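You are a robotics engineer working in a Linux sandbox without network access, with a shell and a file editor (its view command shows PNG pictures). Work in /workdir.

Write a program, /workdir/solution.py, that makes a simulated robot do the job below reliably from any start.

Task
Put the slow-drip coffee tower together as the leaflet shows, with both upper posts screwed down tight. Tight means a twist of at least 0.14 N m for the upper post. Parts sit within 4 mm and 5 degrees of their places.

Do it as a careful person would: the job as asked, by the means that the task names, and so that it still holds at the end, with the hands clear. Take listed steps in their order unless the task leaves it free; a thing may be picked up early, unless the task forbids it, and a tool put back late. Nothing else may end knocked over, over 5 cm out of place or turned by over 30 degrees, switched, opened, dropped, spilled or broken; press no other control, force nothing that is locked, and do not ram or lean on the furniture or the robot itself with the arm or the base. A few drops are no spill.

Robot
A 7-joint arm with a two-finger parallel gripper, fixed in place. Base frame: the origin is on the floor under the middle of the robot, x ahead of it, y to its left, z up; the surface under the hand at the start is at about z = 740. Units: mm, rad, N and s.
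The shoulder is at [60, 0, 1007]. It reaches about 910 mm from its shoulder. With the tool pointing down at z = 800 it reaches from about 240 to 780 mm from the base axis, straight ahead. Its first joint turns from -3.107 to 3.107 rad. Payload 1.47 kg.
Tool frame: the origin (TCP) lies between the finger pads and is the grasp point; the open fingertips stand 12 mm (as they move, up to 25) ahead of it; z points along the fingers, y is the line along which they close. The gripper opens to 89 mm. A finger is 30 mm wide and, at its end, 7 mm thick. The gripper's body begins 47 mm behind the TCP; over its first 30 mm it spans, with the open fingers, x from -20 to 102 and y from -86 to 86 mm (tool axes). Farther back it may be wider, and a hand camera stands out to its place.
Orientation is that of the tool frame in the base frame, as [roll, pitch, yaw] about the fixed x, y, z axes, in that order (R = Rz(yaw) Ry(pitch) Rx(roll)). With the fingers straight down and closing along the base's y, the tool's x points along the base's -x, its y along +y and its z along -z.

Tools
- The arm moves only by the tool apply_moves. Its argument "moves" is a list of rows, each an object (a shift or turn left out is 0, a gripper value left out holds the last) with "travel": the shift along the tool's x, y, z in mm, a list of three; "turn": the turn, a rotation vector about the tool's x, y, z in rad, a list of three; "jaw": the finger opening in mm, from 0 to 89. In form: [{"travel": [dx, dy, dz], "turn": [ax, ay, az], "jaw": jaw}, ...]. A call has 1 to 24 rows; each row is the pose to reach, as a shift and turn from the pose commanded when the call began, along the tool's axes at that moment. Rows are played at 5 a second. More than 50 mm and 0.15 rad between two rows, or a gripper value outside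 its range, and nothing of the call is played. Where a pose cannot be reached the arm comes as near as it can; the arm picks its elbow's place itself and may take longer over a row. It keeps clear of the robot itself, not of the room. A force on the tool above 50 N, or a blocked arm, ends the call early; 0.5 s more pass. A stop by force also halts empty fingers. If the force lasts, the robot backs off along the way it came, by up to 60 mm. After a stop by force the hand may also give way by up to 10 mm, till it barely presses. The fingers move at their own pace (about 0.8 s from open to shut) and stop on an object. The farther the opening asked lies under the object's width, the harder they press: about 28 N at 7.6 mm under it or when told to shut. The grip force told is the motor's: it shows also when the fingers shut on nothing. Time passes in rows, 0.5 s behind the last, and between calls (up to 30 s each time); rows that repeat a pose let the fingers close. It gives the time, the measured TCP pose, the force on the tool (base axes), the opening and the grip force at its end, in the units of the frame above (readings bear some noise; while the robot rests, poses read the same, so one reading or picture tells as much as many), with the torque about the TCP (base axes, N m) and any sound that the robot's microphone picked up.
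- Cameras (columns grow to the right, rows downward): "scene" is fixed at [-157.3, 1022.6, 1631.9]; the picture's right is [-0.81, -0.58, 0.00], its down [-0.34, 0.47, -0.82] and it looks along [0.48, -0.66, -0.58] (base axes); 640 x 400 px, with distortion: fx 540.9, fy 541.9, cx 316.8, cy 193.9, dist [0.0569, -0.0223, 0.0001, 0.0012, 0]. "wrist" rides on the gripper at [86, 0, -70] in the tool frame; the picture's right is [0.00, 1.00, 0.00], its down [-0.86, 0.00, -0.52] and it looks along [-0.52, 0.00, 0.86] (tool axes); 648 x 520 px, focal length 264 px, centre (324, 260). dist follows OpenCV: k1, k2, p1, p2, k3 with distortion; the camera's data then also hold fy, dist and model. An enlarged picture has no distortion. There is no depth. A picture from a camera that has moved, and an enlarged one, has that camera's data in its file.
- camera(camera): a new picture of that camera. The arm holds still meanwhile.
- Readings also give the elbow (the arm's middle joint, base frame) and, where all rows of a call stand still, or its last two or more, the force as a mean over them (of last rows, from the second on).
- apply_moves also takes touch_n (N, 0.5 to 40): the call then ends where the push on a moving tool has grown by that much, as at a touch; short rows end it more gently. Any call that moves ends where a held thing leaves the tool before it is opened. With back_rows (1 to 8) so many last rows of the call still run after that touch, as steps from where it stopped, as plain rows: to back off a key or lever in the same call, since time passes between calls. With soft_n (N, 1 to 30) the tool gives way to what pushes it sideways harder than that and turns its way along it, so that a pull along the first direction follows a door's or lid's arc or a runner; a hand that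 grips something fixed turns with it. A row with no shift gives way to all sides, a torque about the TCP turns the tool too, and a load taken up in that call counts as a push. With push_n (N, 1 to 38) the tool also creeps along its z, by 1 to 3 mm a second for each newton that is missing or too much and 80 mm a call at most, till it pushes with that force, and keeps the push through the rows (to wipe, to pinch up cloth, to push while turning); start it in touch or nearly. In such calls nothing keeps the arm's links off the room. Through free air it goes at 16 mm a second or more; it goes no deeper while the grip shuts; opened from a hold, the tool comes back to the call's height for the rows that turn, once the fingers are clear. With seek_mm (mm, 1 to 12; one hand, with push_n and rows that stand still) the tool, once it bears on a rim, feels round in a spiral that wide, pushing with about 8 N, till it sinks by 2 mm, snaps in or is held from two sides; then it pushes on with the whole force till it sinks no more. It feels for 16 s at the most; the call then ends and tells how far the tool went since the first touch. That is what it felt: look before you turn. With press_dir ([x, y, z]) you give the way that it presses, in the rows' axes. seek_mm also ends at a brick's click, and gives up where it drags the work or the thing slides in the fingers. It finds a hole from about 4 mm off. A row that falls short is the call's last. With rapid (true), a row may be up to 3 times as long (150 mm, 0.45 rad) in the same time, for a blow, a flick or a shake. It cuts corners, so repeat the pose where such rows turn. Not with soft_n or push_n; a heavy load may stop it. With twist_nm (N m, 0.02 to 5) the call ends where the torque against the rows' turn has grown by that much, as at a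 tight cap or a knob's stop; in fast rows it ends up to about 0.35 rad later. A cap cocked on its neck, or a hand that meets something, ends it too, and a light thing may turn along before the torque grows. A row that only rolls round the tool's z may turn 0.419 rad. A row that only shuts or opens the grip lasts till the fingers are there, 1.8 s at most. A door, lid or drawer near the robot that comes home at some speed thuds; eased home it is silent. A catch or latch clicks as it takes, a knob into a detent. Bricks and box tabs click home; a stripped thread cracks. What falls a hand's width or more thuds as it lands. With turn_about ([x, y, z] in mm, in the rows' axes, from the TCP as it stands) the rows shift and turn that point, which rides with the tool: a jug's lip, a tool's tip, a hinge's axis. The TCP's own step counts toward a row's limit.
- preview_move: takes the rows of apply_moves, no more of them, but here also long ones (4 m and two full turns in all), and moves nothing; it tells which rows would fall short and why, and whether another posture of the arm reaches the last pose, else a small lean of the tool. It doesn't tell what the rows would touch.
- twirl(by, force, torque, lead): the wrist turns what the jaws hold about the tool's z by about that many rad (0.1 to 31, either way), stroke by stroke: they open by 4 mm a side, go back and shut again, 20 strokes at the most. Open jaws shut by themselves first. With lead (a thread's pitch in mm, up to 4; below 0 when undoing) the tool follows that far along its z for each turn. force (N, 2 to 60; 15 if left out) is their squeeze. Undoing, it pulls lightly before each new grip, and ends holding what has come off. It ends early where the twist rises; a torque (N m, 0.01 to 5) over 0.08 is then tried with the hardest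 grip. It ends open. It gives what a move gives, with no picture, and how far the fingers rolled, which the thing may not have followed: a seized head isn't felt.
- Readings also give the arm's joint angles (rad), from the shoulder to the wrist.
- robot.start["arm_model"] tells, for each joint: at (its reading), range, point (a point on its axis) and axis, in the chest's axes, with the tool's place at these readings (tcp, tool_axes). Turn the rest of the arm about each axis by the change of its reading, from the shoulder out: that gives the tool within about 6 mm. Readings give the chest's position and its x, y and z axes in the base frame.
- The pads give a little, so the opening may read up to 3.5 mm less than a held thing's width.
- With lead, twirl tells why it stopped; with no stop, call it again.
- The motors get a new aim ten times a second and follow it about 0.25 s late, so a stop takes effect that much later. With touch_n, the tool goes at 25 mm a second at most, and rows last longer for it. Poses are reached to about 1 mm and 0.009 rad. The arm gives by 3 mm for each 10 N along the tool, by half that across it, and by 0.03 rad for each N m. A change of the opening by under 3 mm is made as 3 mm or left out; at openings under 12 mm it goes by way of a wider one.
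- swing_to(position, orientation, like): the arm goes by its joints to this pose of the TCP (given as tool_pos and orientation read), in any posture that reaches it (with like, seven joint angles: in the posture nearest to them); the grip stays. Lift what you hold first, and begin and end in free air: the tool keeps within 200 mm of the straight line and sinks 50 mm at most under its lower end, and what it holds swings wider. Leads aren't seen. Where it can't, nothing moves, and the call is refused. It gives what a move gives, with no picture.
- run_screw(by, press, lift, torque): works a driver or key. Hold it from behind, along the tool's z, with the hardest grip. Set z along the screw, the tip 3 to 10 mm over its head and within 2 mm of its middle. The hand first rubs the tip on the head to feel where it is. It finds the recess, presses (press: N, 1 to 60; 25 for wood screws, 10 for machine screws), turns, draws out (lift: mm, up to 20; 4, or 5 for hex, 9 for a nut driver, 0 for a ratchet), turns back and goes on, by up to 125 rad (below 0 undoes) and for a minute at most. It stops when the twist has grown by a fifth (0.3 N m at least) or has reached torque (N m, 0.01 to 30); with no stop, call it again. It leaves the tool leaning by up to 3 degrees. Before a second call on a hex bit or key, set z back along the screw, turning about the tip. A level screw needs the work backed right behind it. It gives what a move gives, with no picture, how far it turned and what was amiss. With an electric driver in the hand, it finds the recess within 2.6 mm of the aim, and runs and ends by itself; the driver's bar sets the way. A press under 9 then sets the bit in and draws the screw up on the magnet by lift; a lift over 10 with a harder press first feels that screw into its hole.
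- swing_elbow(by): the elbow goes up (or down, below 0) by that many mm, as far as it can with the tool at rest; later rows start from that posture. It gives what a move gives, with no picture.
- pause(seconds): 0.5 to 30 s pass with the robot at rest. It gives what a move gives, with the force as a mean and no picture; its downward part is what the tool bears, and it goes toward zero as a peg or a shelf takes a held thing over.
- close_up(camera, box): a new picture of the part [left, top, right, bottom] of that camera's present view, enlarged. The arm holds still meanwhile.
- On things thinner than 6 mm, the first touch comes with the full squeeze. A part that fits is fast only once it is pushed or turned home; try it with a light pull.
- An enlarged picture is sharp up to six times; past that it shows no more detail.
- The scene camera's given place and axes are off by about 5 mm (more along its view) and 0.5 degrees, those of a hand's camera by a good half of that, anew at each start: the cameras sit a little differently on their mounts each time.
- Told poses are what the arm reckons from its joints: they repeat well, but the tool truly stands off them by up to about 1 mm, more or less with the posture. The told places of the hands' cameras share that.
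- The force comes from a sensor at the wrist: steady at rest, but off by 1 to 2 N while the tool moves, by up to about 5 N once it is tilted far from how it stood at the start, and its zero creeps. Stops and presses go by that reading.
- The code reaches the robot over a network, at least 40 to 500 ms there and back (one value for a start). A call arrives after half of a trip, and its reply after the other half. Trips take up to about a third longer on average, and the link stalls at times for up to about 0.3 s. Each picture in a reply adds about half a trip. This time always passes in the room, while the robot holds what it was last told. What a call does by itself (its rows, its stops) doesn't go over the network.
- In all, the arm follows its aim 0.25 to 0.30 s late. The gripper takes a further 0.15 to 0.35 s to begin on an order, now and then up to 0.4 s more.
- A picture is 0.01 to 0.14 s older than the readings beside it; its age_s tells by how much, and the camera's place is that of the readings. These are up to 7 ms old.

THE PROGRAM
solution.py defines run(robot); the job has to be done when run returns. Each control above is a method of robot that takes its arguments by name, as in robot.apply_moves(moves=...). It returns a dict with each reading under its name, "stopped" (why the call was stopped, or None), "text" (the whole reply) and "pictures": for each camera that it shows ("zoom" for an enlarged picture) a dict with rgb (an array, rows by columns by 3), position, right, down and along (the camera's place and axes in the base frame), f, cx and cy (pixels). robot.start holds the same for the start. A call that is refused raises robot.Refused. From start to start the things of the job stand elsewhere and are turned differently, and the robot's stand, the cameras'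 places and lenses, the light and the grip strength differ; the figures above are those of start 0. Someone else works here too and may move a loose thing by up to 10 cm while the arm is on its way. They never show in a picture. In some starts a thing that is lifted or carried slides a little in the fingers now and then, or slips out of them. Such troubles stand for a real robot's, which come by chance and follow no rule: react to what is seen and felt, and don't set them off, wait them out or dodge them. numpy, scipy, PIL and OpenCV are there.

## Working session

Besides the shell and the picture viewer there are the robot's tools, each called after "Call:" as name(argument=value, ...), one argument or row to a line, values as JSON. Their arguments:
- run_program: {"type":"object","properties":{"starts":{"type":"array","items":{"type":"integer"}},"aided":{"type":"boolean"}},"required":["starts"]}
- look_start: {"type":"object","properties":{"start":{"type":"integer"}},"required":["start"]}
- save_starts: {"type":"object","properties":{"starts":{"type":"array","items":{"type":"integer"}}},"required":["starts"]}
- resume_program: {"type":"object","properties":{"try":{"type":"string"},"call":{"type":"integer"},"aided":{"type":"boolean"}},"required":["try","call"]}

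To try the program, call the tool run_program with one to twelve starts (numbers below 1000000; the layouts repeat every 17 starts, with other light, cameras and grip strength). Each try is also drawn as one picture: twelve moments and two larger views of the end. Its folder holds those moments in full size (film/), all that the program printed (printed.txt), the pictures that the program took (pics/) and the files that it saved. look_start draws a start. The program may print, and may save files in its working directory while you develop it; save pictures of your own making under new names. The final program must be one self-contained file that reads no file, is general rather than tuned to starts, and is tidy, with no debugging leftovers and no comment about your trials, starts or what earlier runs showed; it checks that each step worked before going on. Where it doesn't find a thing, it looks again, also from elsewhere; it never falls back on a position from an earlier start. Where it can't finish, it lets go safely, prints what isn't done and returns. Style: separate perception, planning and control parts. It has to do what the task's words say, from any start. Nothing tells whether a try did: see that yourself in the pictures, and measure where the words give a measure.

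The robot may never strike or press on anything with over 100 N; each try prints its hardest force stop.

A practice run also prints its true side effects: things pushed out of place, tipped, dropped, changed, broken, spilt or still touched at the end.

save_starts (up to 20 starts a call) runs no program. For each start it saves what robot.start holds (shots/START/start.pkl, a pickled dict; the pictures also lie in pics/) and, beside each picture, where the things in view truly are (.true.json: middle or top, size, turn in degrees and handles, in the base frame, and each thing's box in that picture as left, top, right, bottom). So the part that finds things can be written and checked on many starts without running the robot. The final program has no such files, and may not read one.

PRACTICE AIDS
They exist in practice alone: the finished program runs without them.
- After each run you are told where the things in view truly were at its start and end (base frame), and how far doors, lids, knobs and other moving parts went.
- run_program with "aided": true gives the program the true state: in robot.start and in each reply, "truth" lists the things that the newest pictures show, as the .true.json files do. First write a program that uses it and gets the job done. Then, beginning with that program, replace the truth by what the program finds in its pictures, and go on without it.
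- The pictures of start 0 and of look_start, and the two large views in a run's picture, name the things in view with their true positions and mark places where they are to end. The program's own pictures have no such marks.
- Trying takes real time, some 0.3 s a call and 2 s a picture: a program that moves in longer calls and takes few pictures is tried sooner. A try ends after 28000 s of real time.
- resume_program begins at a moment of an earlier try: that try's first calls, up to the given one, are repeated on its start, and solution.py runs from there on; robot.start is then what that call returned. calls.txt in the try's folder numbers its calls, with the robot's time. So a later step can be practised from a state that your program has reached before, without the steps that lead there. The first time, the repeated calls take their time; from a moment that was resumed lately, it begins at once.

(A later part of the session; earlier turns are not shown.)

```bash
cd /workdir && cat src/1_geometry.py src/2_kit.py
```

```text
"""Assembles the slow-drip coffee tower.

Sections: geometry, the kit, perception, planning, control, the job.
Units are mm, rad and N. A pose is a 4 x 4 matrix, in the base frame unless said otherwise.
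"""
from collections import Counter
from dataclasses import dataclass
from functools import cache, cached_property
from itertools import product

import cv2
import numpy as np
from scipy.spatial.transform import Rotation

# ======================================================================================
# Geometry
# ======================================================================================

X, Y, UP = np.eye(3)


def unit(v):
    return v / (np.linalg.norm(v, axis=-1, keepdims=True) + 1e-12)


def rotation(vector):
    return cv2.Rodrigues(np.asarray(vector, float))[0]


def turn_of(matrix):
    return Rotation.from_matrix(matrix[:3, :3]).as_rotvec()


def pose(position=(0, 0, 0), axes=np.eye(3)):
    result = np.eye(4)
    result[:3, :3], result[:3, 3] = axes, position
    return result


def tool_pose(reply):
    return pose(reply["tool_pos"], Rotation.from_euler("xyz", reply["orientation"]).as_matrix())


def inverse(frame):
    return pose(-frame[:3, 3] @ frame[:3, :3], frame[:3, :3].T)


def turned(vector):
    return pose(axes=rotation(vector))


def shifted(frame, by):
    return pose(frame[:3, 3] + by, frame[:3, :3])


def between(start, end, share):
    """The pose that share of the way from start to end."""
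    turn = rotation(share * turn_of(end @ inverse(start)))
    return pose(start[:3, 3] + share * (end - start)[:3, 3], turn @ start[:3, :3])


def apply(frame, points):
    return points @ frame[:3, :3].T + frame[:3, 3]


def angle_between(a, b):
    return float(np.arccos(np.clip(unit(a) @ unit(b), -1, 1)))


def axes_along(axis):
    """The smallest rotation that takes z to the given axis."""
    hinge = np.cross(UP, axis)
    return rotation((unit(hinge) if np.linalg.norm(hinge) > 1e-6 else X) * angle_between(UP, axis))


def level(angle):
    return np.array([np.cos(angle), np.sin(angle), 0.0])


def heading(vector):
    return float(np.arctan2(vector[1], vector[0]))


def spread(low, high, step):
    """Evenly spaced values from low to high, both included, at most a step apart."""
    return np.linspace(low, high, int(np.ceil((high - low) / step)) + 1)


def lattice(*values):
    return np.stack(np.meshgrid(*values, indexing="ij"), -1).reshape(-1, len(values))


def circle(radius, z, step):
    """Points on a circle round the z axis, with the direction outward and the tangent at each."""
    angles = np.linspace(0, 2 * np.pi, max(10, int(2 * np.pi * radius / step)), endpoint=False)
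    outward = np.c_[np.cos(angles), np.sin(angles), 0 * angles]
    return radius * outward + z * UP, outward, np.cross(UP, outward)


class Lathe:
    """A turned solid, given by its (radius, height) profile, which runs anticlockwise."""

    CELL, MARGIN, CREASE = 0.25, 12.0, np.radians(35)

    def __init__(self, profile, at=(0, 0, 0), clear=False):
        self.profile, self.at, self.clear = np.array(profile, float), np.array(at, float), clear
        self.ahead = np.roll(self.profile, -1, 0)
        self.normals = unit(self.ahead - self.profile)[:, ::-1] * [1, -1]
        self.low = np.array([0, self.profile[:, 1].min() - self.MARGIN])
        self.high = self.profile.max(0) + self.MARGIN
        cells = lattice(*(np.arange(a, b + self.CELL, self.CELL) for a, b in zip(self.low, self.high)))
        distance, inside = np.full(len(cells), np.inf), np.zeros(len(cells), bool)
        for a, b in zip(self.profile, self.ahead):
            if a[0] or b[0]:
                t = np.clip((cells - a) @ (b - a) / ((b - a) @ (b - a)), 0, 1)
                distance = np.minimum(distance, np.linalg.norm(cells - a - t[:, None] * (b - a), axis=1))
                if a[1] != b[1]:
                    t = (cells[:, 1] + 1e-6 - a[1]) / (b[1] - a[1])
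                    inside ^= (t >= 0) & (t < 1) & (cells[:, 0] < a[0] + t * (b[0] - a[0]))
        self.table = np.where(inside, -distance, distance).reshape(len(np.unique(cells[:, 0])), -1)

    def distance(self, points):
        """Signed distance from the surface."""
        local = points - self.at
        radius, z = np.hypot(local[..., 0], local[..., 1]), local[..., 2]
        near_radius, near_z = np.minimum(radius, self.high[0]), np.clip(z, self.low[1], self.high[1])
        cell = (near_radius / self.CELL + 0.5).astype(int), ((near_z - self.low[1]) / self.CELL + 0.5).astype(int)
        return self.table[cell] + 0.8 * np.hypot(radius - near_radius, z - near_z)

    def surface(self, step):
        rings = [a + t * (b - a) for a, b in zip(self.profile, self.ahead) if a[0] or b[0]
                 for t in spread(0, 1, step / np.linalg.norm(b - a))[:-1]]
        return np.vstack([circle(radius, z, step)[0] for radius, z in rings]) + self.at

    def edges(self, eye, step):
        """Contours and creases as seen from the eye: points, tangents, and whether each is a contour."""
        eye = eye - self.at
        found = []
        for (radius, z), (next_radius, next_z), before, after in zip(
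                self.profile, self.ahead, np.roll(self.normals, 1, 0), self.normals):
            if radius == 0:
                continue
            points, outward, tangents = circle(radius, z, step)
            sight = np.c_[outward @ eye - radius, np.full(len(points), eye[2] - z)]
            contour = (sight @ before) * (sight @ after) < 0
            keep = contour | (before @ after < np.cos(self.CREASE))
            found.append((points[keep], tangents[keep], contour[keep]))
            if abs(after[0]) < 1e-6:
                continue
            cosine = (radius - after[1] * (eye[2] - z) / after[0]) / (np.hypot(*eye[:2]) + 1e-9)
            for side in (-1, 1) if abs(cosine) < 1 else ():
                out = level(heading(eye) + side * np.arccos(cosine))
                start, run = radius * out + z * UP, (next_radius - radius) * out + (next_z - z) * UP
                count = int(np.ceil(np.linalg.norm(np.cross(run, unit(eye - start))) / step))
                t = (np.arange(count)[:, None] + 0.5) / max(count, 1)
                found.append((start + t * run, np.tile(unit(run), (count, 1)), np.ones(count, bool)))
        points, tangents, contour = map(np.concatenate, zip(*found))
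        return points + self.at, tangents, contour


class Block:
    """A box between two corners; its top face may show round holes, given as (x, y, radius)."""

    clear = False

    def __init__(self, low, high, holes=()):
        self.low, self.high, self.holes = np.array(low, float), np.array(high, float), holes

    def distance(self, points):
        beyond = np.maximum(self.low - points, points - self.high)
        return np.linalg.norm(np.maximum(beyond, 0), axis=-1) + np.minimum(beyond.max(-1), 0)

    def surface(self, step):
        points = lattice(*(spread(a, b, step) for a, b in zip(self.low, self.high)))
        return points[((points == self.low) | (points == self.high)).any(1)]

    def edges(self, eye, step):
        found = []
        facing = eye < self.low, eye > self.high
        for along, first, second in product(range(3), range(2), range(2)):
            i, j = (along + 1) % 3, (along + 2) % 3
            if facing[first][i] or facing[second][j]:
                values = spread(self.low[along], self.high[along], 2 * step)[1:-1]
                points = np.zeros((len(values), 3))
                points[:, along] = values
                points[:, i], points[:, j] = (self.low, self.high)[first][i], (self.low, self.high)[second][j]
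                contour = np.full(len(values), facing[first][i] != facing[second][j])
                found.append((points, np.tile(np.eye(3)[along], (len(values), 1)), contour))
        for x, y, radius in self.holes:
            points, _, tangents = circle(radius, self.high[2], step / 2)
            found.append((points + [x, y, 0], tangents, np.ones(len(points), bool)))
        return tuple(map(np.concatenate, zip(*found)))


class Shape:
    """A rigid union of solids."""

    def __init__(self, *solids, step=3.0):
        self.solids = solids
        self.pieces = [solid.surface(step) for solid in solids]
        self.points = np.vstack(self.pieces)
        self.middle = (self.points.min(0) + self.points.max(0)) / 2
        self.radius = np.linalg.norm(self.points - self.middle, axis=1).max()

    def distance(self, points):
        return np.min([solid.distance(points) for solid in self.solids], 0)

    def hides(self, points, eye, glass_too=False):
        """Which points have one of the solids between them and the eye."""
        rays = unit(eye - points)
        nearest = np.maximum(((self.middle - points) * rays).sum(1) - self.radius, 0)
        steps = np.r_[0.8, 1.6, np.arange(2.8, min(2 * self.radius, 130), 2.5)]
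        samples = points[:, None] + (nearest[:, None] + steps)[..., None] * rays[:, None]
        hidden = np.zeros(len(points), bool)
        for solid in self.solids:
            if glass_too or not solid.clear:
                hidden |= solid.distance(samples).min(1) < -0.25
        return hidden

    def edges(self, eye, step):
        """The edges that show from the eye: points, tangents, and how plainly each should show."""
        points, tangents, contour = map(np.concatenate, zip(*(s.edges(eye, step) for s in self.solids)))
        weights = np.where(contour, 1.0, 0.5) * ~self.hides(points, eye)
        if any(solid.clear for solid in self.solids):
            weights *= np.where(self.hides(points, eye, glass_too=True), 0.4, 1.0)
        keep = weights > 0
        return points[keep], tangents[keep], weights[keep]


# ======================================================================================
# The kit and the hand
# ======================================================================================

PLATE, LOWER_POST, UPPER_POST, STUD, SHELF_THICKNESS = 12.0, 85.0, 85.0, 21.0, 8.0
LOWER_SHELF_TOP = LOWER_POST + SHELF_THICKNESS
UPPER_SHELF_TOP = LOWER_SHELF_TOP + UPPER_POST + SHELF_THICKNESS
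POST_PITCH, BREWER_PITCH = 108.0, 45.0
BOARD_TOP, RAIL_TOP, HOLDER_TOP = 10.0, 18.0, 28.0
HOLDERS, PEG = [(0, -73), (85, -73), (85, -143)], (-85, -73)    # on a board, from the middle of its shelf


@dataclass(frozen=True, eq=False)
class Kind:
    """A kind of part. Its frame lies in the middle of its foot, with z up its axis."""

    name: str
    shape: Shape
    colour: str
    grips: tuple = ()               # where the fingers may take it: (width, from this height, to this height)
    entry: float = 0.0              # how far it and its seat overlap once it is home
    round: bool = True
    spout: bool = False
    rests: tuple = (0, BOARD_TOP)   # how high above the table its foot may be when it stands upright
    rights_from: float = 0.0        # the tilt, in degrees, from which it falls back on its foot


def lathe(*profile, clear=False):
    return Shape(Lathe(profile, clear=clear), step=2.0)


def spouted(name, shape, colour, grips, spout):
    return Kind(name, shape, colour, grips, spout, spout=True, rests=(0, BOARD_TOP, HOLDER_TOP - spout))


def post_profile(radius, foot, shoulder):
    top = shoulder + STUD
    return [(0, foot), (radius, foot), (radius, shoulder), (4, shoulder), (4, top - 2.5), (2.7, top), (0, top)]


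def in_pairs(profile, pitch):
    return [Lathe(profile, side * pitch * X) for side in (-1, 1)]


def base_solids():
    ring = [(23, PLATE), (28, PLATE), (28, PLATE + 6), (24.5, PLATE + 6), (23, PLATE + 4)]
    return [Block((-129.7, -49.7, 0.5), (129.7, 49.7, PLATE - 0.5)),
            *in_pairs(post_profile(9, PLATE, LOWER_POST), POST_PITCH), *in_pairs(ring, BREWER_PITCH)]


def shelf_shape():
    holes = [(side * x, 0, radius) for side in (-1, 1) for x, radius in ((POST_PITCH, 4.75), (BREWER_PITCH, 6.5))]
    return Shape(Block((-125, -25, 0), (125, 25, SHELF_THICKNESS), holes))


def board_shape(hand):
    """A parts board with its rails and holders; its frame lies on the table under the middle of its shelf."""
    holder = [(6.5, BOARD_TOP), (12, BOARD_TOP), (12, HOLDER_TOP), (6.5, HOLDER_TOP)]
    return Shape(Block((-130, -248, 0), (130, 32, BOARD_TOP)),
                 *(Block((x - 4, -28, BOARD_TOP), (x + 4, 28, RAIL_TOP)) for x in (-80, 80)),
                 *(Lathe(holder, (hand * x, y, 0)) for x, y in HOLDERS))


BASE = Kind("base", Shape(*base_solids()), "slate", round=False, rests=(0,))
STAND = Kind("stand", Shape(*in_pairs(post_profile(10, LOWER_SHELF_TOP, LOWER_SHELF_TOP + UPPER_POST), POST_PITCH),
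                            Block((-125, -25, LOWER_POST), (125, 25, LOWER_SHELF_TOP)), *base_solids()),
             "slate", round=False, rests=(0,))
BOARDS = {Kind("board", board_shape(hand), "wood", round=False, rests=(0,)): hand for hand in (-1, 1)}
SHELF = Kind("shelf", shelf_shape(), "walnut", ((50, 0, SHELF_THICKNESS),), STUD, round=False,
             rests=(0, BOARD_TOP, RAIL_TOP))
POST = Kind("post", lathe(*post_profile(10, 0, UPPER_POST)), "walnut", ((20, 40, UPPER_POST),), 12)
SERVER = Kind("server", lathe((0, 0), (22, 0), (22, 6.5), (27, 11), (27, 45), (24, 45), (24, 11), (0, 11), clear=True),
              "glass", ((54, 11, 45),), 6, rights_from=35)
FUNNEL = Kind("funnel", lathe((5, 0), (21, 0), (23, 2.5), (23, 7), (28, 7), (28, 18), (5, 4)),
              "white", ((56, 7, 18),), 7, rights_from=70)
SPREADER = Kind("spreader", lathe((0, 0), (16.8, 0), (17.8, 1.5), (17.8, 5), (6, 5), (6, 24.6), (4.6, 26), (0, 26)),
                "steel", ((12, 5, 25), (35.6, 1.5, 5)), 12, rights_from=50)
FINIAL = Kind("finial", lathe((5.6, 0), (10, 0), (10, 12.3), (7.3, 19.6), (2, 25), (0, 25), (0, 14), (4.6, 14), (4.6, 1.5)),
              "brass", ((20, 0, 12.5),), 13, rights_from=30)
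LID = Kind("lid", lathe((0, 0), (13.8, 0), (16, 3), (16, 7), (21, 7), (21, 10), (13, 13), (6, 13), (7.5, 16), (7.5, 26),
                        (5.5, 28), (0, 28)), "walnut", ((15, 16, 26), (42, 7, 10)), 7, rights_from=65)
CYLINDER = spouted("cylinder", Shape(
    Lathe([(0, 0), (4, 0), (6, 3), (6, 16), (22, 16), (22, 68), (19, 68), (19, 19), (0, 19)], clear=True),
    Lathe([(0, 19), (19, 19), (19, 56), (0, 56)]), step=2.0), "grounds", ((44, 16, 68),), 16)
VALVE = spouted("valve", lathe((0, 0), (4, 0), (6, 3), (6, 16), (12.2, 16), (12.3, 34), (7.9, 34), (6.6, 32.2), (6.5, 21),
                               (0, 21)), "brass", ((24.6, 18, 34),), 16)
GLOBE = spouted("globe", lathe((0, 0), (4, 0), (6, 3), (6, 12), (12, 12), (21, 19), (26.4, 28), (28, 38), (25.6, 48),
                               (20, 56), (20, 68), (17, 68), (17, 55), (24, 38), (10, 15), (0, 15)),
                "teal", ((40, 56, 68), (56, 30, 44)), 12)
PARTS = (SHELF, POST, GLOBE, FUNNEL, LID, CYLINDER, SERVER, SPREADER, VALVE, FINIAL)    # the plainest to see first


@dataclass(frozen=True, eq=False)
class Step:
    """One part of the leaflet: where its foot goes in the base's frame, and the step whose part bears it."""

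    kind: Kind
    along: float
    height: float
    support: "Step" = None


def leaflet():
    """The steps in the leaflet's order."""
    def pair(kind, pitch, height, supports=(None, None)):
        return [Step(kind, side * pitch, height, support) for side, support in zip((-1, 1), supports)]

    servers = pair(SERVER, BREWER_PITCH, PLATE)
    funnels = pair(FUNNEL, BREWER_PITCH, PLATE + 45 - FUNNEL.entry, servers)
    lower_shelf = [Step(SHELF, 0, LOWER_POST)]
    posts = pair(POST, POST_PITCH, LOWER_SHELF_TOP)
    cylinders = pair(CYLINDER, BREWER_PITCH, LOWER_SHELF_TOP - CYLINDER.entry, 2 * lower_shelf)
    spreaders = pair(SPREADER, BREWER_PITCH, cylinders[0].height + 56, cylinders)
    upper_shelf = [Step(SHELF, 0, LOWER_SHELF_TOP + UPPER_POST)]
    valves = pair(VALVE, BREWER_PITCH, UPPER_SHELF_TOP - VALVE.entry, 2 * upper_shelf)
    finials = pair(FINIAL, POST_PITCH, UPPER_SHELF_TOP, posts)
    globes = pair(GLOBE, BREWER_PITCH, valves[0].height + 34 - GLOBE.entry, valves)
    lids = pair(LID, BREWER_PITCH, globes[0].height + 68 - LID.entry, globes)
    return servers + funnels + lower_shelf + posts + cylinders + spreaders + upper_shelf + valves + finials + globes + lids


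WIDEST_OPENING = 89.0


def fingertip(opening):
    """How far the fingertips stand ahead of the TCP: each finger swings on a 55 mm link."""
    return np.sqrt(55.0 ** 2 - (opening / 2 - 9) ** 2) - 30


def finger_blocks(opening):
    """Plate, backing and knuckle of both fingers, in the tool frame."""
    layers = [(15, 0, 7, -40, 0), (8, 7, 14, -42, -8.3), (13, 2, 26, -62, -38)]
    tip, blocks = fingertip(opening), []
    for side, (half, inner, outer, back, front) in product((-1, 1), layers):
        near, far = sorted(side * (opening / 2 + y) for y in (inner, outer))
        blocks.append(Block((-half, near, tip + back), (half, far, tip + front)))
    return blocks


def body_blocks(opening):
    """Linkage, palm, housing, camera with its strut, connector and wrist, in the tool frame."""
    links = 58 + 29 * opening / WIDEST_OPENING
    return [Block((-14, -links, -95), (14, links, -42)), Block((-24, -46, -75), (24, 46, -46)),
            Block((-41, -54, -140), (41, 54, -62)), Block((68, -17, -100), (108, 17, -54)),
            Block((30, -17, -135), (95, 17, -82)), Block((-62, -22, -115), (-35, 22, -76)),
            Block((-50, -50, -215), (50, 50, -135))]


@cache
def hand_points(*openings):
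    """Points on the hand, with its fingers at each of these openings."""
    return np.vstack([block.surface(3.0) for opening in openings for block in finger_blocks(opening)]
                     + [block.surface(8.0) for block in body_blocks(max(openings))])
```

```bash
cd /workdir && cat src/3_vision.py src/4_scene.py
```

```text
# ======================================================================================
# Perception: pictures, and fitting shapes to them
# ======================================================================================

OPPONENTS = np.float32([[0, 1.5, 0], [1, -1.5, -1], [0, 0, 1]]) / 2    # light to brightness, redness, blueness
COLOURS = {                                                             # the ranges of those three, beside the table's
    "wood": [(-0.55, 0.5), (-0.17, 0.2), (-0.15, 0.1)], "glass": [(-0.5, 0.5), (-0.3, 0.2), (-0.15, 0.12)],
    "white": [(0.05, 2), (-0.45, -0.1), (0.13, 0.45)], "steel": [(-0.6, 2), (-0.45, -0.08), (0.14, 0.45)],
    "slate": [(-2, -0.45), (-0.42, -0.1), (0.18, 0.45)], "grounds": [(-1.5, -0.35), (-0.15, 0.08), (0.06, 0.26)],
    "walnut": [(-1.5, -0.3), (0.03, 0.33), (-0.08, 0.2)], "teal": [(-2, 0.3), (-2, -0.33), (0, 0.6)],
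    "brass": [(-2, 2), (-0.4, 0.7), (-2, -0.2)]}


@dataclass(eq=False)
class Thing:
    """Something that has been found, with how well the pictures bore it out."""

    kind: Kind
    frame: np.ndarray
    score: float = 0.0

    @property
    def middle(self):
        return apply(self.frame, self.kind.shape.middle)

    @property
    def axis(self):
        return self.frame[:3, 2]

    @property
    def points(self):
        return apply(self.frame, self.kind.shape.points)

    @property
    def probes(self):
        """A few points on the upper half."""
        points = self.points[::len(self.kind.shape.points) // 80]
        return points[points[:, 2] >= np.median(points[:, 2])]

    @property
    def pieces(self):
        return [apply(self.frame, piece[::3]) for piece in self.kind.shape.pieces]

    def distance(self, points):
        return self.kind.shape.distance(apply(inverse(self.frame), points))

    def hides(self, points, eye, glass_too=False):
        local, eye = apply(inverse(self.frame), points), apply(inverse(self.frame), eye)
        shape, hidden = self.kind.shape, np.zeros(len(points), bool)
        rays, offsets = unit(eye - local), shape.middle - local
        passing = (np.linalg.norm(np.cross(offsets, rays), axis=1) < shape.radius) & (
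            (offsets * rays).sum(1) > -shape.radius)
        if passing.any():
            hidden[passing] = shape.hides(local[passing], eye, glass_too)
        return hidden


def camera_pose(picture):
    left, _, right = np.linalg.svd(np.c_[picture["right"], picture["down"], picture["along"]])
    return pose(picture["position"], left @ right)


def sample(image, pixels):
    pixels = pixels.astype(np.float32)
    return cv2.remap(image, pixels[..., 0], pixels[..., 1], cv2.INTER_LINEAR, borderMode=cv2.BORDER_REPLICATE)


class Sight:
    """Where things fall in a picture of the hand camera, and which of them show."""

    def __init__(self, frame, focal, centre, size, tool, opening):
        self.focal, self.centre, self.size, self.tool, self.opening = focal, centre, size, tool, opening
        self.stand_at(frame)

    def stand_at(self, frame):
        self.frame, self.eye = frame, frame[:3, 3]
        self.unmasked = np.ones(self.size[::-1], np.uint8)
        for block in finger_blocks(self.opening) + body_blocks(self.opening)[:2]:
            self.paint_out(self.unmasked, apply(self.tool, lattice(*zip(block.low - 0.8, block.high + 0.8))))

    def paint_out(self, image, points):
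        cv2.fillConvexPoly(image, cv2.convexHull(self.project(points).astype(np.int32)), 0)

    def mask(self, thing):
        for piece in thing.pieces:
            self.paint_out(self.unmasked, thing.middle + 1.05 * (piece - thing.middle))

    def depth(self, points):
        return (points - self.eye) @ self.frame[:3, 2]

    def project(self, points):
        local = (points - self.eye) @ self.frame[:3, :3]
        return self.centre + self.focal * local[..., :2] / np.maximum(local[..., 2:], 5)

    def cells(self, pixels):
        """Row and column indices, kept inside the picture."""
        whole = np.clip(pixels + 0.5, 0, self.size - 1).astype(int)
        return whole[..., 1], whole[..., 0]

    def shows(self, points, others=()):
        pixels = self.project(points)
        shown = ((pixels > 4) & (pixels < self.size - 5)).all(-1) & (self.unmasked[self.cells(pixels)] > 0)
        for other in others:
            shown[shown] = ~other.hides(points[shown], self.eye)
        return shown

    def outline(self, thing, count, others=()):
        """About so many points on the thing's edges that should show: points, tangents and weights."""
        shape = thing.kind.shape
        step = max(8 * shape.radius / count, 2.5 * self.depth(thing.middle) / self.focal)
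        points, tangents, weights = shape.edges(apply(inverse(thing.frame), self.eye), step)
        points, tangents = apply(thing.frame, points), tangents @ thing.frame[:3, :3].T
        shown = self.shows(points, others)
        return points[shown], tangents[shown], weights[shown]


class View(Sight):
    """A picture from the hand camera; scale is its pixels per mm at the spot that it was aimed at."""

    def __init__(self, picture, mount, correction, opening, aim):
        self.told, self.aim, self.tints = camera_pose(picture), aim, {}
        self.light = cv2.GaussianBlur((picture["rgb"].astype(np.float32) + 20) ** 2, (0, 0), 0.8)
        super().__init__(self.told @ correction, picture["f"], np.array([picture["cx"], picture["cy"]]) - 0.5,
                         np.array(self.light.shape[1::-1]), self.told @ inverse(mount), opening)
        self.scale = self.focal / self.depth(aim)

    @cached_property
    def tones(self):
        return np.log(self.light) @ OPPONENTS

    def tint(self, colour, table_tone):
        """How much each pixel looks like that colour, from 0 to 1; glass is greener than the wood round it."""
        if colour not in self.tints:
            tones, (low, high) = self.tones - table_tone, np.float32(COLOURS[colour]).T
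            tint = np.clip(np.minimum(tones - low, high - tones) / np.float32([0.2, 0.06, 0.06]) + 0.5, 0, 1).min(2)
            if colour == "glass":
                round_about = cv2.GaussianBlur(tones[..., 1] * tint, (0, 0), 30 * self.scale)
                round_about /= cv2.GaussianBlur(tint, (0, 0), 30 * self.scale) + 1e-3
                tint *= np.clip((round_about - tones[..., 1]) / 0.06, 0, 1)
            self.tints = {colour: tint * self.unmasked}
        return self.tints[colour]

    @cached_property
    def grain(self):
        """The direction of the edges near each pixel as a complex number of twice its angle, up to 1 in size."""
        slope = (cv2.Sobel(self.tones, -1, 1, 0) + 1j * cv2.Sobel(self.tones, -1, 0, 1)) / 8
        moments = np.dstack([(slope ** 2).sum(2).real, (slope ** 2).sum(2).imag, (np.abs(slope) ** 2).sum(2)])
        along, across, energy = cv2.split(cv2.GaussianBlur(moments, (0, 0), max(1.0, 0.9 * self.scale)))
        return -(along + 1j * across) / (energy + 0.0004 / max(1.0, self.scale)) * self.unmasked

    def offsets(self, points, tangents, reach):
        """Seeks an edge within reach of each point: the way across, how far off in mm, and how sure that is."""
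        if not len(points):
            return np.zeros((0, 3)), np.zeros(0), np.zeros(0)
        across, pixels = unit(np.cross(tangents, points - self.eye)), self.project(points)
        along = unit(self.project(points + 0.1 * tangents) - pixels)
        normal = along[:, ::-1] * [1, -1]
        scale = ((self.project(points + 0.1 * across) - pixels) * normal).sum(1) / 0.1
        span = max(reach * np.median(np.abs(scale)), 2.0)
        steps = np.arange(-np.ceil(span) - 2, np.ceil(span) + 2.1, 0.5)
        line = pixels[:, None] + steps[:, None] * normal[:, None]
        light = sum(sample(self.light, line + beside * along[:, None]) for beside in (-2, 0, 2))
        tones = light / light.mean(1, keepdims=True) @ OPPONENTS
        slope, steps = np.linalg.norm(tones[:, 4:] - tones[:, :-4], axis=2), steps[3:-3]
        before, here, after = slope[:, :-2], slope[:, 1:-1], slope[:, 2:]
        sure = here ** 2 / (here ** 2 + 0.04 ** 2) * ((here > before) & (here >= after))
        best = np.arange(len(points)), (sure * here ** 0.25 * np.exp(-2 * (steps / span) ** 2)).argmax(1)
        between = (before - after)[best] / np.minimum((before - 2 * here + after)[best], -1e-9)
        return across, (steps[best[1]] + 0.25 * np.clip(between, -1, 1)) / scale, sure[best]


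def robust_step(slopes, offsets, weights, reach, stiffness, strain):
    """The change that best explains the offsets, against springs of the given stiffness and present strain."""
    change = np.zeros(len(strain))
    for _ in range(4):
        trust = weights / (1 + (3 * (offsets - slopes @ change) / reach) ** 2)
        change = np.linalg.solve((slopes.T * trust) @ slopes + stiffness,
                                 (slopes.T * trust) @ offsets - stiffness @ strain)
    return change


def leeway(shift=(20, 20, 20), turn=(0.5, 0.5, 0.5), axes=np.eye(3)):
    """The stiffness that holds a fit to its first guess, from how far it may shift and turn along these axes."""
    both = np.kron(np.eye(2), axes)
    return both @ np.diag(np.r_[shift, turn] ** -2.0) @ both.T


FREE = leeway()
STANDING = leeway(turn=(1e-4, 1e-4, 0.5))
RESTING = leeway((20, 20, 0.2), (1e-4, 1e-4, 0.5))
FIXED = leeway((0.3, 0.3, 0.3), (1e-4, 1e-4, 1e-4))


def refine(guess, views, stiffness=FREE, others=(), reaches=(3, 2, 1.5, 1)):
    """Moves a thing until its edges lie on those in the pictures; its score is the share of them that then do."""
    thing = Thing(guess.kind, guess.frame)
    for reach in reaches:
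        rows = []
        for view in views:
            points, tangents, weights = view.outline(thing, 120 if thing.kind.round else 200, others)
            across, offsets, sure = view.offsets(points, tangents, reach)
            blur = max(0.35, 0.7 * view.depth(thing.middle) / view.focal)
            rows.append((np.c_[across, np.cross(points - thing.middle, across)], offsets, sure, weights,
                         np.full(len(points), blur)))
        slopes, offsets, sure, weights, blur = map(np.concatenate, zip(*rows))
        strain = np.r_[thing.middle - guess.middle, turn_of(thing.frame @ inverse(guess.frame))]
        change = robust_step(slopes, offsets, 0.1 * sure * weights / blur ** 2, reach, stiffness, strain)
        thing.frame = pose(thing.middle + change[:3], rotation(change[3:])) @ shifted(thing.frame, -thing.middle)
        close = np.exp(-0.5 * ((offsets - slopes @ change) / blur) ** 2)
        thing.score = float((weights * sure * close).sum() / (weights.sum() + 10))
    return thing


def sweep(guess, views, shifts, others=(), tints=None):
    """Tries a thing at all these shifts and gives the best; tints are the views' maps of its colour."""
    total, weight = np.zeros(len(shifts)), 5.0
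    inside = guess.points[::max(1, len(guess.kind.shape.points) // 30)]
    for index, view in enumerate(views):
        points, tangents, weights = view.outline(guess, 40, others)
        pixels = view.project(points)
        direction = unit(view.project(points + 0.1 * tangents) - pixels) @ [1, -1j]
        moves = (view.project(guess.middle + shifts) - view.project(guess.middle))[:, None]
        total += (view.grain[view.cells(pixels + moves)] @ (weights * direction ** 2).astype(np.complex64)).real
        if tints:
            total += 0.5 * weights.sum() * tints[index][view.cells(view.project(inside) + moves)].mean(1)
        weight += weights.sum()
    return Thing(guess.kind, shifted(guess.frame, shifts[total.argmax()]), total.max() / weight)


def refit_in_hand(held, view):
    """Where a held thing is now: about where it was, unless the picture shows that it has slid or turned."""
    axes, grip = view.tool[:3, :3], view.tool[:3, 3] + fingertip(view.opening) / 2 * view.tool[:3, 2]
    ray = unit(held.middle - view.eye)
    snug = leeway((0.7, 0.5, 0.05), (0.005, 0.02, 0.005), np.c_[np.cross(axes[:, 1], ray), axes[:, 1], ray])
    fit = refine(held, [view], snug, (), (3, 2, 1, 0.7))
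    shifts, guesses = lattice(spread(-12, 12, 1.2), [0], spread(-2, 2, 2)) @ axes.T, []
    for pitch, slide in product(np.arange(-4, 5) * 0.12, np.arange(-10, 21, 5)):
        frame = pose(grip + slide * axes[:, 2], rotation(pitch * axes[:, 1])) @ shifted(held.frame, -grip)
        guesses.append(sweep(Thing(held.kind, frame), [view], shifts))
    guesses.sort(key=lambda guess: -guess.score)
    loose = leeway((5, 0.5, 5), (0.005, 0.2, 0.005), axes)
    slid = max((refine(guess, [view], loose, (), (3, 2, 1.5, 1, 0.7)) for guess in [fit] + guesses[:3]),
               key=lambda thing: thing.score)
    return slid if slid.score > fit.score + 0.1 else fit


# ======================================================================================
# Perception: finding things on the table
# ======================================================================================

NOMINAL_TABLE = 740.0
NEIGHBOURS_HEIGHT = 125.0               # furniture beside the table is taken to rise so far above it
LEAFLET_SLOPE, LEAFLET_HEIGHT = 1.5, 260.0
FOUND, PLAINLY_FOUND = 0.40, 0.55       # scores of a fit
CLOSE_REACHES = (4, 3, 2, 1, 0.7)
PLAN_CELL = 4.5
FLOOR_PLAN = PLAN_CELL * lattice(np.arange(-20, 240), np.arange(-170, 220), [0.0]).reshape(260, 390, 3)


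def best_of(things):
    return max(things, key=lambda thing: thing.score)


def disc(radius):
    return cv2.getStructuringElement(cv2.MORPH_ELLIPSE, (2 * round(radius) + 1,) * 2)


def all_round(tilt, step):
    """Rotations that tilt the z axis so far, in directions about a step apart."""
    count = max(1, int(np.ceil(2 * np.pi * np.sin(tilt) / step - 0.01)))
    return [axes_along(np.sin(tilt) * level(2 * np.pi * k / count) + np.cos(tilt) * UP) for k in range(count)]


@cache
def attitudes_of(kind):
    """The ways in which a thing may lie, in groups, each with how likely it is."""
    if not kind.round:
        return [([rotation(yaw * UP) for yaw in np.arange(0, np.pi, 0.04)], 1.0)]
    groups = {(0,): 1.0, (15, 30): 0.3, (45, 60, 75, 90, 105): 0.25, (125, 150, 180): 0.1}
    return [([axes for tilt in tilts for axes in all_round(np.radians(tilt), 0.27)], odds) for tilts, odds in groups.items()]


def stood_up(thing, foot):
    """The thing set upright on the spot, with its foot at that height."""
    axes = np.eye(3) if thing.kind.round else rotation(heading(thing.frame[:3, 0]) * UP)
    offset = axes @ thing.kind.shape.middle
    return Thing(thing.kind, pose([*(thing.middle - offset)[:2], foot], axes))


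def nearest_views(views, thing, others=()):
    """The four best of the views that show a good part of a thing."""
    views = [view for view in views if view.shows(thing.probes, others).mean() > 0.3]
    return sorted(views, key=lambda view: np.linalg.norm(view.aim - thing.middle))[:4]


def refit(thing, views, others):
    """A thing refitted near where it was, and upright if it is nearly so."""
    seen = refine(thing, views, FREE if thing.kind.round else STANDING, others, CLOSE_REACHES)
    if seen.axis[2] < np.cos(0.05):
        return seen
    upright = pose(seen.frame[:3, 3], axes_along(seen.axis).T @ seen.frame[:3, :3])
    return refine(Thing(seen.kind, upright), views, STANDING, others, CLOSE_REACHES[-2:])


def measure(thing, views, others):
    """A thing refitted from close views; None if one that should show it there doesn't."""
    views = [view for view in views if view.outline(thing, 120, others)[2].sum() > 15]
    if not views:
        return None
    seen = refit(thing, views, others)
    scores = [refine(seen, [view], FIXED, others, (1,)).score for view in views]
    return seen if seen.score > FOUND and min(scores) > 0.6 * FOUND else None


def confirm(thing, views, others):
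    """Refits a thing in place if these views show it well; tells whether it is still there."""
    views = nearest_views(views, thing, others)
    if len(views) < 2:
        return True
    seen = refit(thing, views, others)
    if seen.score > FOUND:
        thing.frame, thing.score = seen.frame, seen.score
    return seen.score > FOUND


def calibrate(base, views, felt_height=None):
    """Finds how the camera sits on its mount, and the base's pose, from pictures of the base from all round."""
    base, correction, stiffness = Thing(base.kind, base.frame), np.eye(4), 1e-3 * np.eye(10)
    if felt_height:
        base.frame, stiffness[2, 2] = stood_up(base, felt_height).frame, 1e9
    for reach in (9, 6, 4, 3, 2, 1.5, 1, 1):
        rows = []
        for view in views:
            view.stand_at(view.told @ correction)
            points, tangents, weights = view.outline(base, 300)
            across, offsets, sure = view.offsets(points, tangents, reach)
            rows.append((np.c_[across, np.cross(points - base.middle, across)[:, 2], -across @ view.frame[:3, :3],
                               np.cross(across, points - view.eye) @ view.frame[:3, :3]], offsets, sure * weights))
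        slopes, offsets, weights = map(np.concatenate, zip(*rows))
        change = robust_step(slopes, offsets, weights, reach, stiffness, np.zeros(10))
        base.frame = pose(base.frame[:3, 3] + change[:3], rotation(change[3] * UP) @ base.frame[:3, :3])
        correction = correction @ pose(change[4:7], rotation(change[7:]))
    for view in views:
        view.stand_at(view.told @ correction)
    return base, correction


class Table:
    """The table top as the views show it, and the search for things on it."""

    def __init__(self, views):
        self.height, self.refuted = NOMINAL_TABLE, []
        ahead = FLOOR_PLAN[(np.abs(np.linalg.norm(FLOOR_PLAN, axis=2) - 550) < 130)] + self.height * UP
        tones = np.vstack([view.tones[view.cells(view.project(ahead[view.shows(ahead)]))] for view in views])
        self.tone = np.median(tones[tones[:, 0] > np.percentile(tones[:, 0], 90) - 0.4], 0)
        self.trace(views)

    def plan_of(self, colour, views, height=0.0, area=None, others=()):
        """The colour's share in each cell of the floor plan at that height, and how many views show the cell."""
        area = np.ones(FLOOR_PLAN.shape[:2], bool) if area is None else area
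        points = FLOOR_PLAN[area] + (self.height + height) * UP
        share, count = np.zeros((2, *area.shape), np.float32)
        for view in views:
            tint, shown = view.tint(colour, self.tone).copy(), view.shows(points)
            for other in others:
                for piece in other.pieces:
                    view.paint_out(tint, piece)
            share[area] += tint[view.cells(view.project(points))] * shown
            count[area] += shown
        return share / np.maximum(count, 1), count

    def trace(self, views):
        """Outlines the table top, and the leaflet that stands at its back."""
        wood = cv2.morphologyEx(np.uint8(self.plan_of("wood", views)[0] > 0.7), cv2.MORPH_OPEN, disc(2))
        outline = max(cv2.findContours(wood, cv2.RETR_EXTERNAL, cv2.CHAIN_APPROX_SIMPLE)[0], key=cv2.contourArea)
        hull = cv2.approxPolyDP(cv2.convexHull(outline), 1.0, True)
        self.top = cv2.fillConvexPoly(np.zeros_like(wood), hull, 1) > 0
        corners = FLOOR_PLAN[hull[:, 0, 1], hull[:, 0, 0]]
        sides = np.roll(corners, -1, 0) - corners
        front = np.argmax(np.linalg.norm(sides, axis=1) / np.linalg.norm(corners + sides / 2, axis=1))
        self.back = unit(np.cross(sides[front], UP))
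        self.back *= np.sign(self.back @ corners[front])
        robot = np.int32([[np.argmin(np.abs(FLOOR_PLAN[0, :, 1])) + k, 0] for k in (-60, 60)])[:, None]
        free = cv2.fillConvexPoly(np.zeros_like(wood), cv2.convexHull(np.vstack([hull, robot])), 1)
        self.surroundings = NEIGHBOURS_HEIGHT * (1.0 - cv2.dilate(free, disc(2)))
        paper = cv2.morphologyEx(np.uint8(self.plan_of("steel", views)[0] > 0.5), cv2.MORPH_CLOSE, disc(2))
        depth, side = FLOOR_PLAN @ self.back, FLOOR_PLAN @ np.cross(UP, self.back)
        for blob in cv2.findContours(paper, cv2.RETR_EXTERNAL, cv2.CHAIN_APPROX_NONE)[0]:
            cells = blob[:, 0, 1], blob[:, 0, 0]
            if np.ptp(side[cells]) > 100 and depth[cells].min() > corners[front] @ self.back + 250:
                ramp = np.clip(LEAFLET_SLOPE * (depth - depth[cells].min() + 6), 0, LEAFLET_HEIGHT)
                ramp *= (side > side[cells].min() - 15) & (side < side[cells].max() + 15)
                self.surroundings = np.maximum(self.surroundings, ramp)

    def zones(self):
        """Circles, as (middle, radius), that together cover the table as far as the arm reaches."""
        cells = FLOOR_PLAN[self.top & (self.surroundings < 15) & (np.linalg.norm(FLOOR_PLAN, axis=2) < 880)]
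        strips = np.array_split(cells[np.argsort(cells @ np.cross(UP, self.back))], 4)
        halves = [half for strip in strips for half in np.array_split(strip[np.argsort(strip @ self.back)], 2)]
        return [(half.mean(0), 200) for half in halves]

    def outline_seeds(self, kind, views, others):
        """Spots where the outline of an upright thing of that kind meets edges, each with its votes."""
        area, fits = self.top & (self.surroundings < 15), []
        shifts = lattice(*2 * [spread(-5 * PLAN_CELL, 5 * PLAN_CELL, 2.5)], (0, BOARD_TOP / 2, BOARD_TOP))
        for spot in FLOOR_PLAN[::10, ::10][area[::10, ::10]]:
            guess = Thing(kind, pose(spot + self.height * UP))
            fits.append(sweep(guess, nearest_views(views, guess), shifts))
        return [(fit.middle * [1, 1, 0], fit.score) for fit in fits
                if fit.score > 0.1 and all(other.distance(fit.middle) > 15 for other in others)]

    def colour_seeds(self, kind, views, others):
        """Spots that have the colour of that kind of thing, each with its votes."""
        size = min(kind.shape.radius, 28 if kind.round else np.inf) / PLAN_CELL
        area, votes = self.top & (self.surroundings < 15), np.zeros(self.top.shape, np.float32)
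        for height in {kind.shape.middle[2] * kind.round + 5, 15}:
            share, seen = self.plan_of(kind.colour, views, height, area, others)
            votes = np.maximum(votes, cv2.GaussianBlur(share ** 2 * np.minimum(seen / 2, 1), (0, 0), 0.45 * size))
        peaks = (votes == cv2.dilate(votes, disc(0.6 * size))) & (votes > 0.02)
        return list(zip(FLOOR_PLAN[peaks], votes[peaks]))

    def search(self, kind, spot, views, attitudes, others):
        """The best fit near a spot, from first guesses in these attitudes."""
        floor = spot[2] - 4 if spot[2] > self.height + 25 else self.height
        spot, span = np.r_[spot[:2], floor + 20], 8 + 0.22 * kind.shape.radius
        others = [other for other in others if other.distance(spot) < 150]
        views = sorted(views, key=lambda view: np.linalg.norm(view.aim - spot) - 1e4 * view.shows(spot[None])[0])[:4]
        step = max(2.5, 1.8 / np.mean([view.scale for view in views]), span / 12)
        tints, guesses = [view.tint(kind.colour, self.tone) for view in views], []
        for axes in attitudes:
            rests = kind.rests if axes[2, 2] > 0.999 else (0, 3.5, 7, 10, 14, 18)
            guess = Thing(kind, pose(axes=axes))
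            guess.frame = shifted(guess.frame, [*(spot - guess.middle)[:2], floor - guess.points[:, 2].min()])
            shifts = lattice(spread(-span, span, step), spread(-span, span, step), rests)
            guesses.append(sweep(guess, views, shifts, others if len(attitudes) == 1 else (), tints))
        guesses.sort(key=lambda guess: -guess.score)
        fits = [refine(guess, views, FREE if kind.round else STANDING, others, (1.5 * step, step, 1.5, 1))
                for guess in guesses[:4] if guess is guesses[0] or guess.score > 0.8 * guesses[0].score]
        return best_of([self.judged(self.settled(fit, views, others), views, others) for fit in fits])

    def settled(self, fit, views, others):
        """The fit, or the thing upright on what is under it where the pictures bear that out about as well."""
        options = [fit]
        for rest in fit.kind.rests:
            if fit.axis[2] > 0.97 and abs(fit.frame[2, 3] - self.height - rest) < 5:
                options.append(refine(stood_up(fit, self.height + rest), views, RESTING, others, (2, 1)))
                options[-1].score += 0.04
        return best_of(options)

    def judged(self, fit, views, others):
        """The fit, marked down where its colour is wrong, it was barely seen or it could not lie so."""
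        inside = fit.points[::7]
        shown = [view.shows(inside, others) for view in views]
        shares = [view.tint(fit.kind.colour, self.tone)[view.cells(view.project(inside))][seen]
                  for view, seen in zip(views, shown)]
        fit.score *= min(1.0, 0.4 + 2 * np.concatenate(shares + [[0]]).mean())
        gaps = [fit.points[:, 2] - self.height] + [other.distance(fit.points) for other in others]
        doubts = [sum(seen.mean() > 0.3 for seen in shown) < 2,
                  fit.kind.round and min(gap.min() for gap in gaps) > 3,
                  any(np.mean(gap < -2.5) > 0.03 for gap in gaps),
                  any(np.linalg.norm(other.middle - fit.middle) < 12 for other in others)]
        doubts += [other.kind is fit.kind and np.abs(other.points - fit.points).mean() < 3 for other in self.refuted]
        fit.score *= 0.65 ** sum(doubts)
        return fit

    def find(self, kind, wanted, views, others, hints=()):
        """Up to so many things of that kind, apart from those that are known; the hints are tried first."""
        seeder = self.outline_seeds if kind.colour == "glass" else self.colour_seeds
        backdrops = (*BOARDS, BASE) if kind.colour != "grounds" else BOARDS
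        seeds = seeder(kind, views, [other for other in others if other.kind not in backdrops])
        seeds = [(hint, 1.0) for hint in hints] + sorted(seeds, key=lambda seed: -seed[1])[:2 * wanted + 4]
        found = []
        for (spot, _), (attitudes, _) in sorted(product(seeds, attitudes_of(kind)), key=lambda at: -at[0][1] * at[1][1]):
            plain = [thing for thing in found if thing.score > PLAINLY_FOUND]
            if len(plain) >= wanted:
                break
            if not any(np.linalg.norm((thing.middle - spot)[:2]) < kind.shape.radius * 0.7 for thing in plain):
                fit = self.search(kind, spot, views, attitudes, others)
                rivals = [thing for thing in found if np.mean(thing.distance(fit.points) < 1.5) > 0.1]
                if fit.score > max([FOUND] + [rival.score for rival in rivals]):
                    found = [thing for thing in found if thing not in rivals] + [fit]
        return sorted(found, key=lambda thing: -thing.score)[:wanted]

    def board_under(self, shelf, views):
        """The parts board that a shelf lies on."""
        along = shelf.frame[:3, 0] * np.sign(shelf.frame[:3, 1] @ self.back)
        frame = pose([*shelf.frame[:2, 3], self.height], rotation(heading(along) * UP))
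        return best_of([refine(Thing(kind, frame), views, RESTING, [shelf]) for kind in BOARDS])
```

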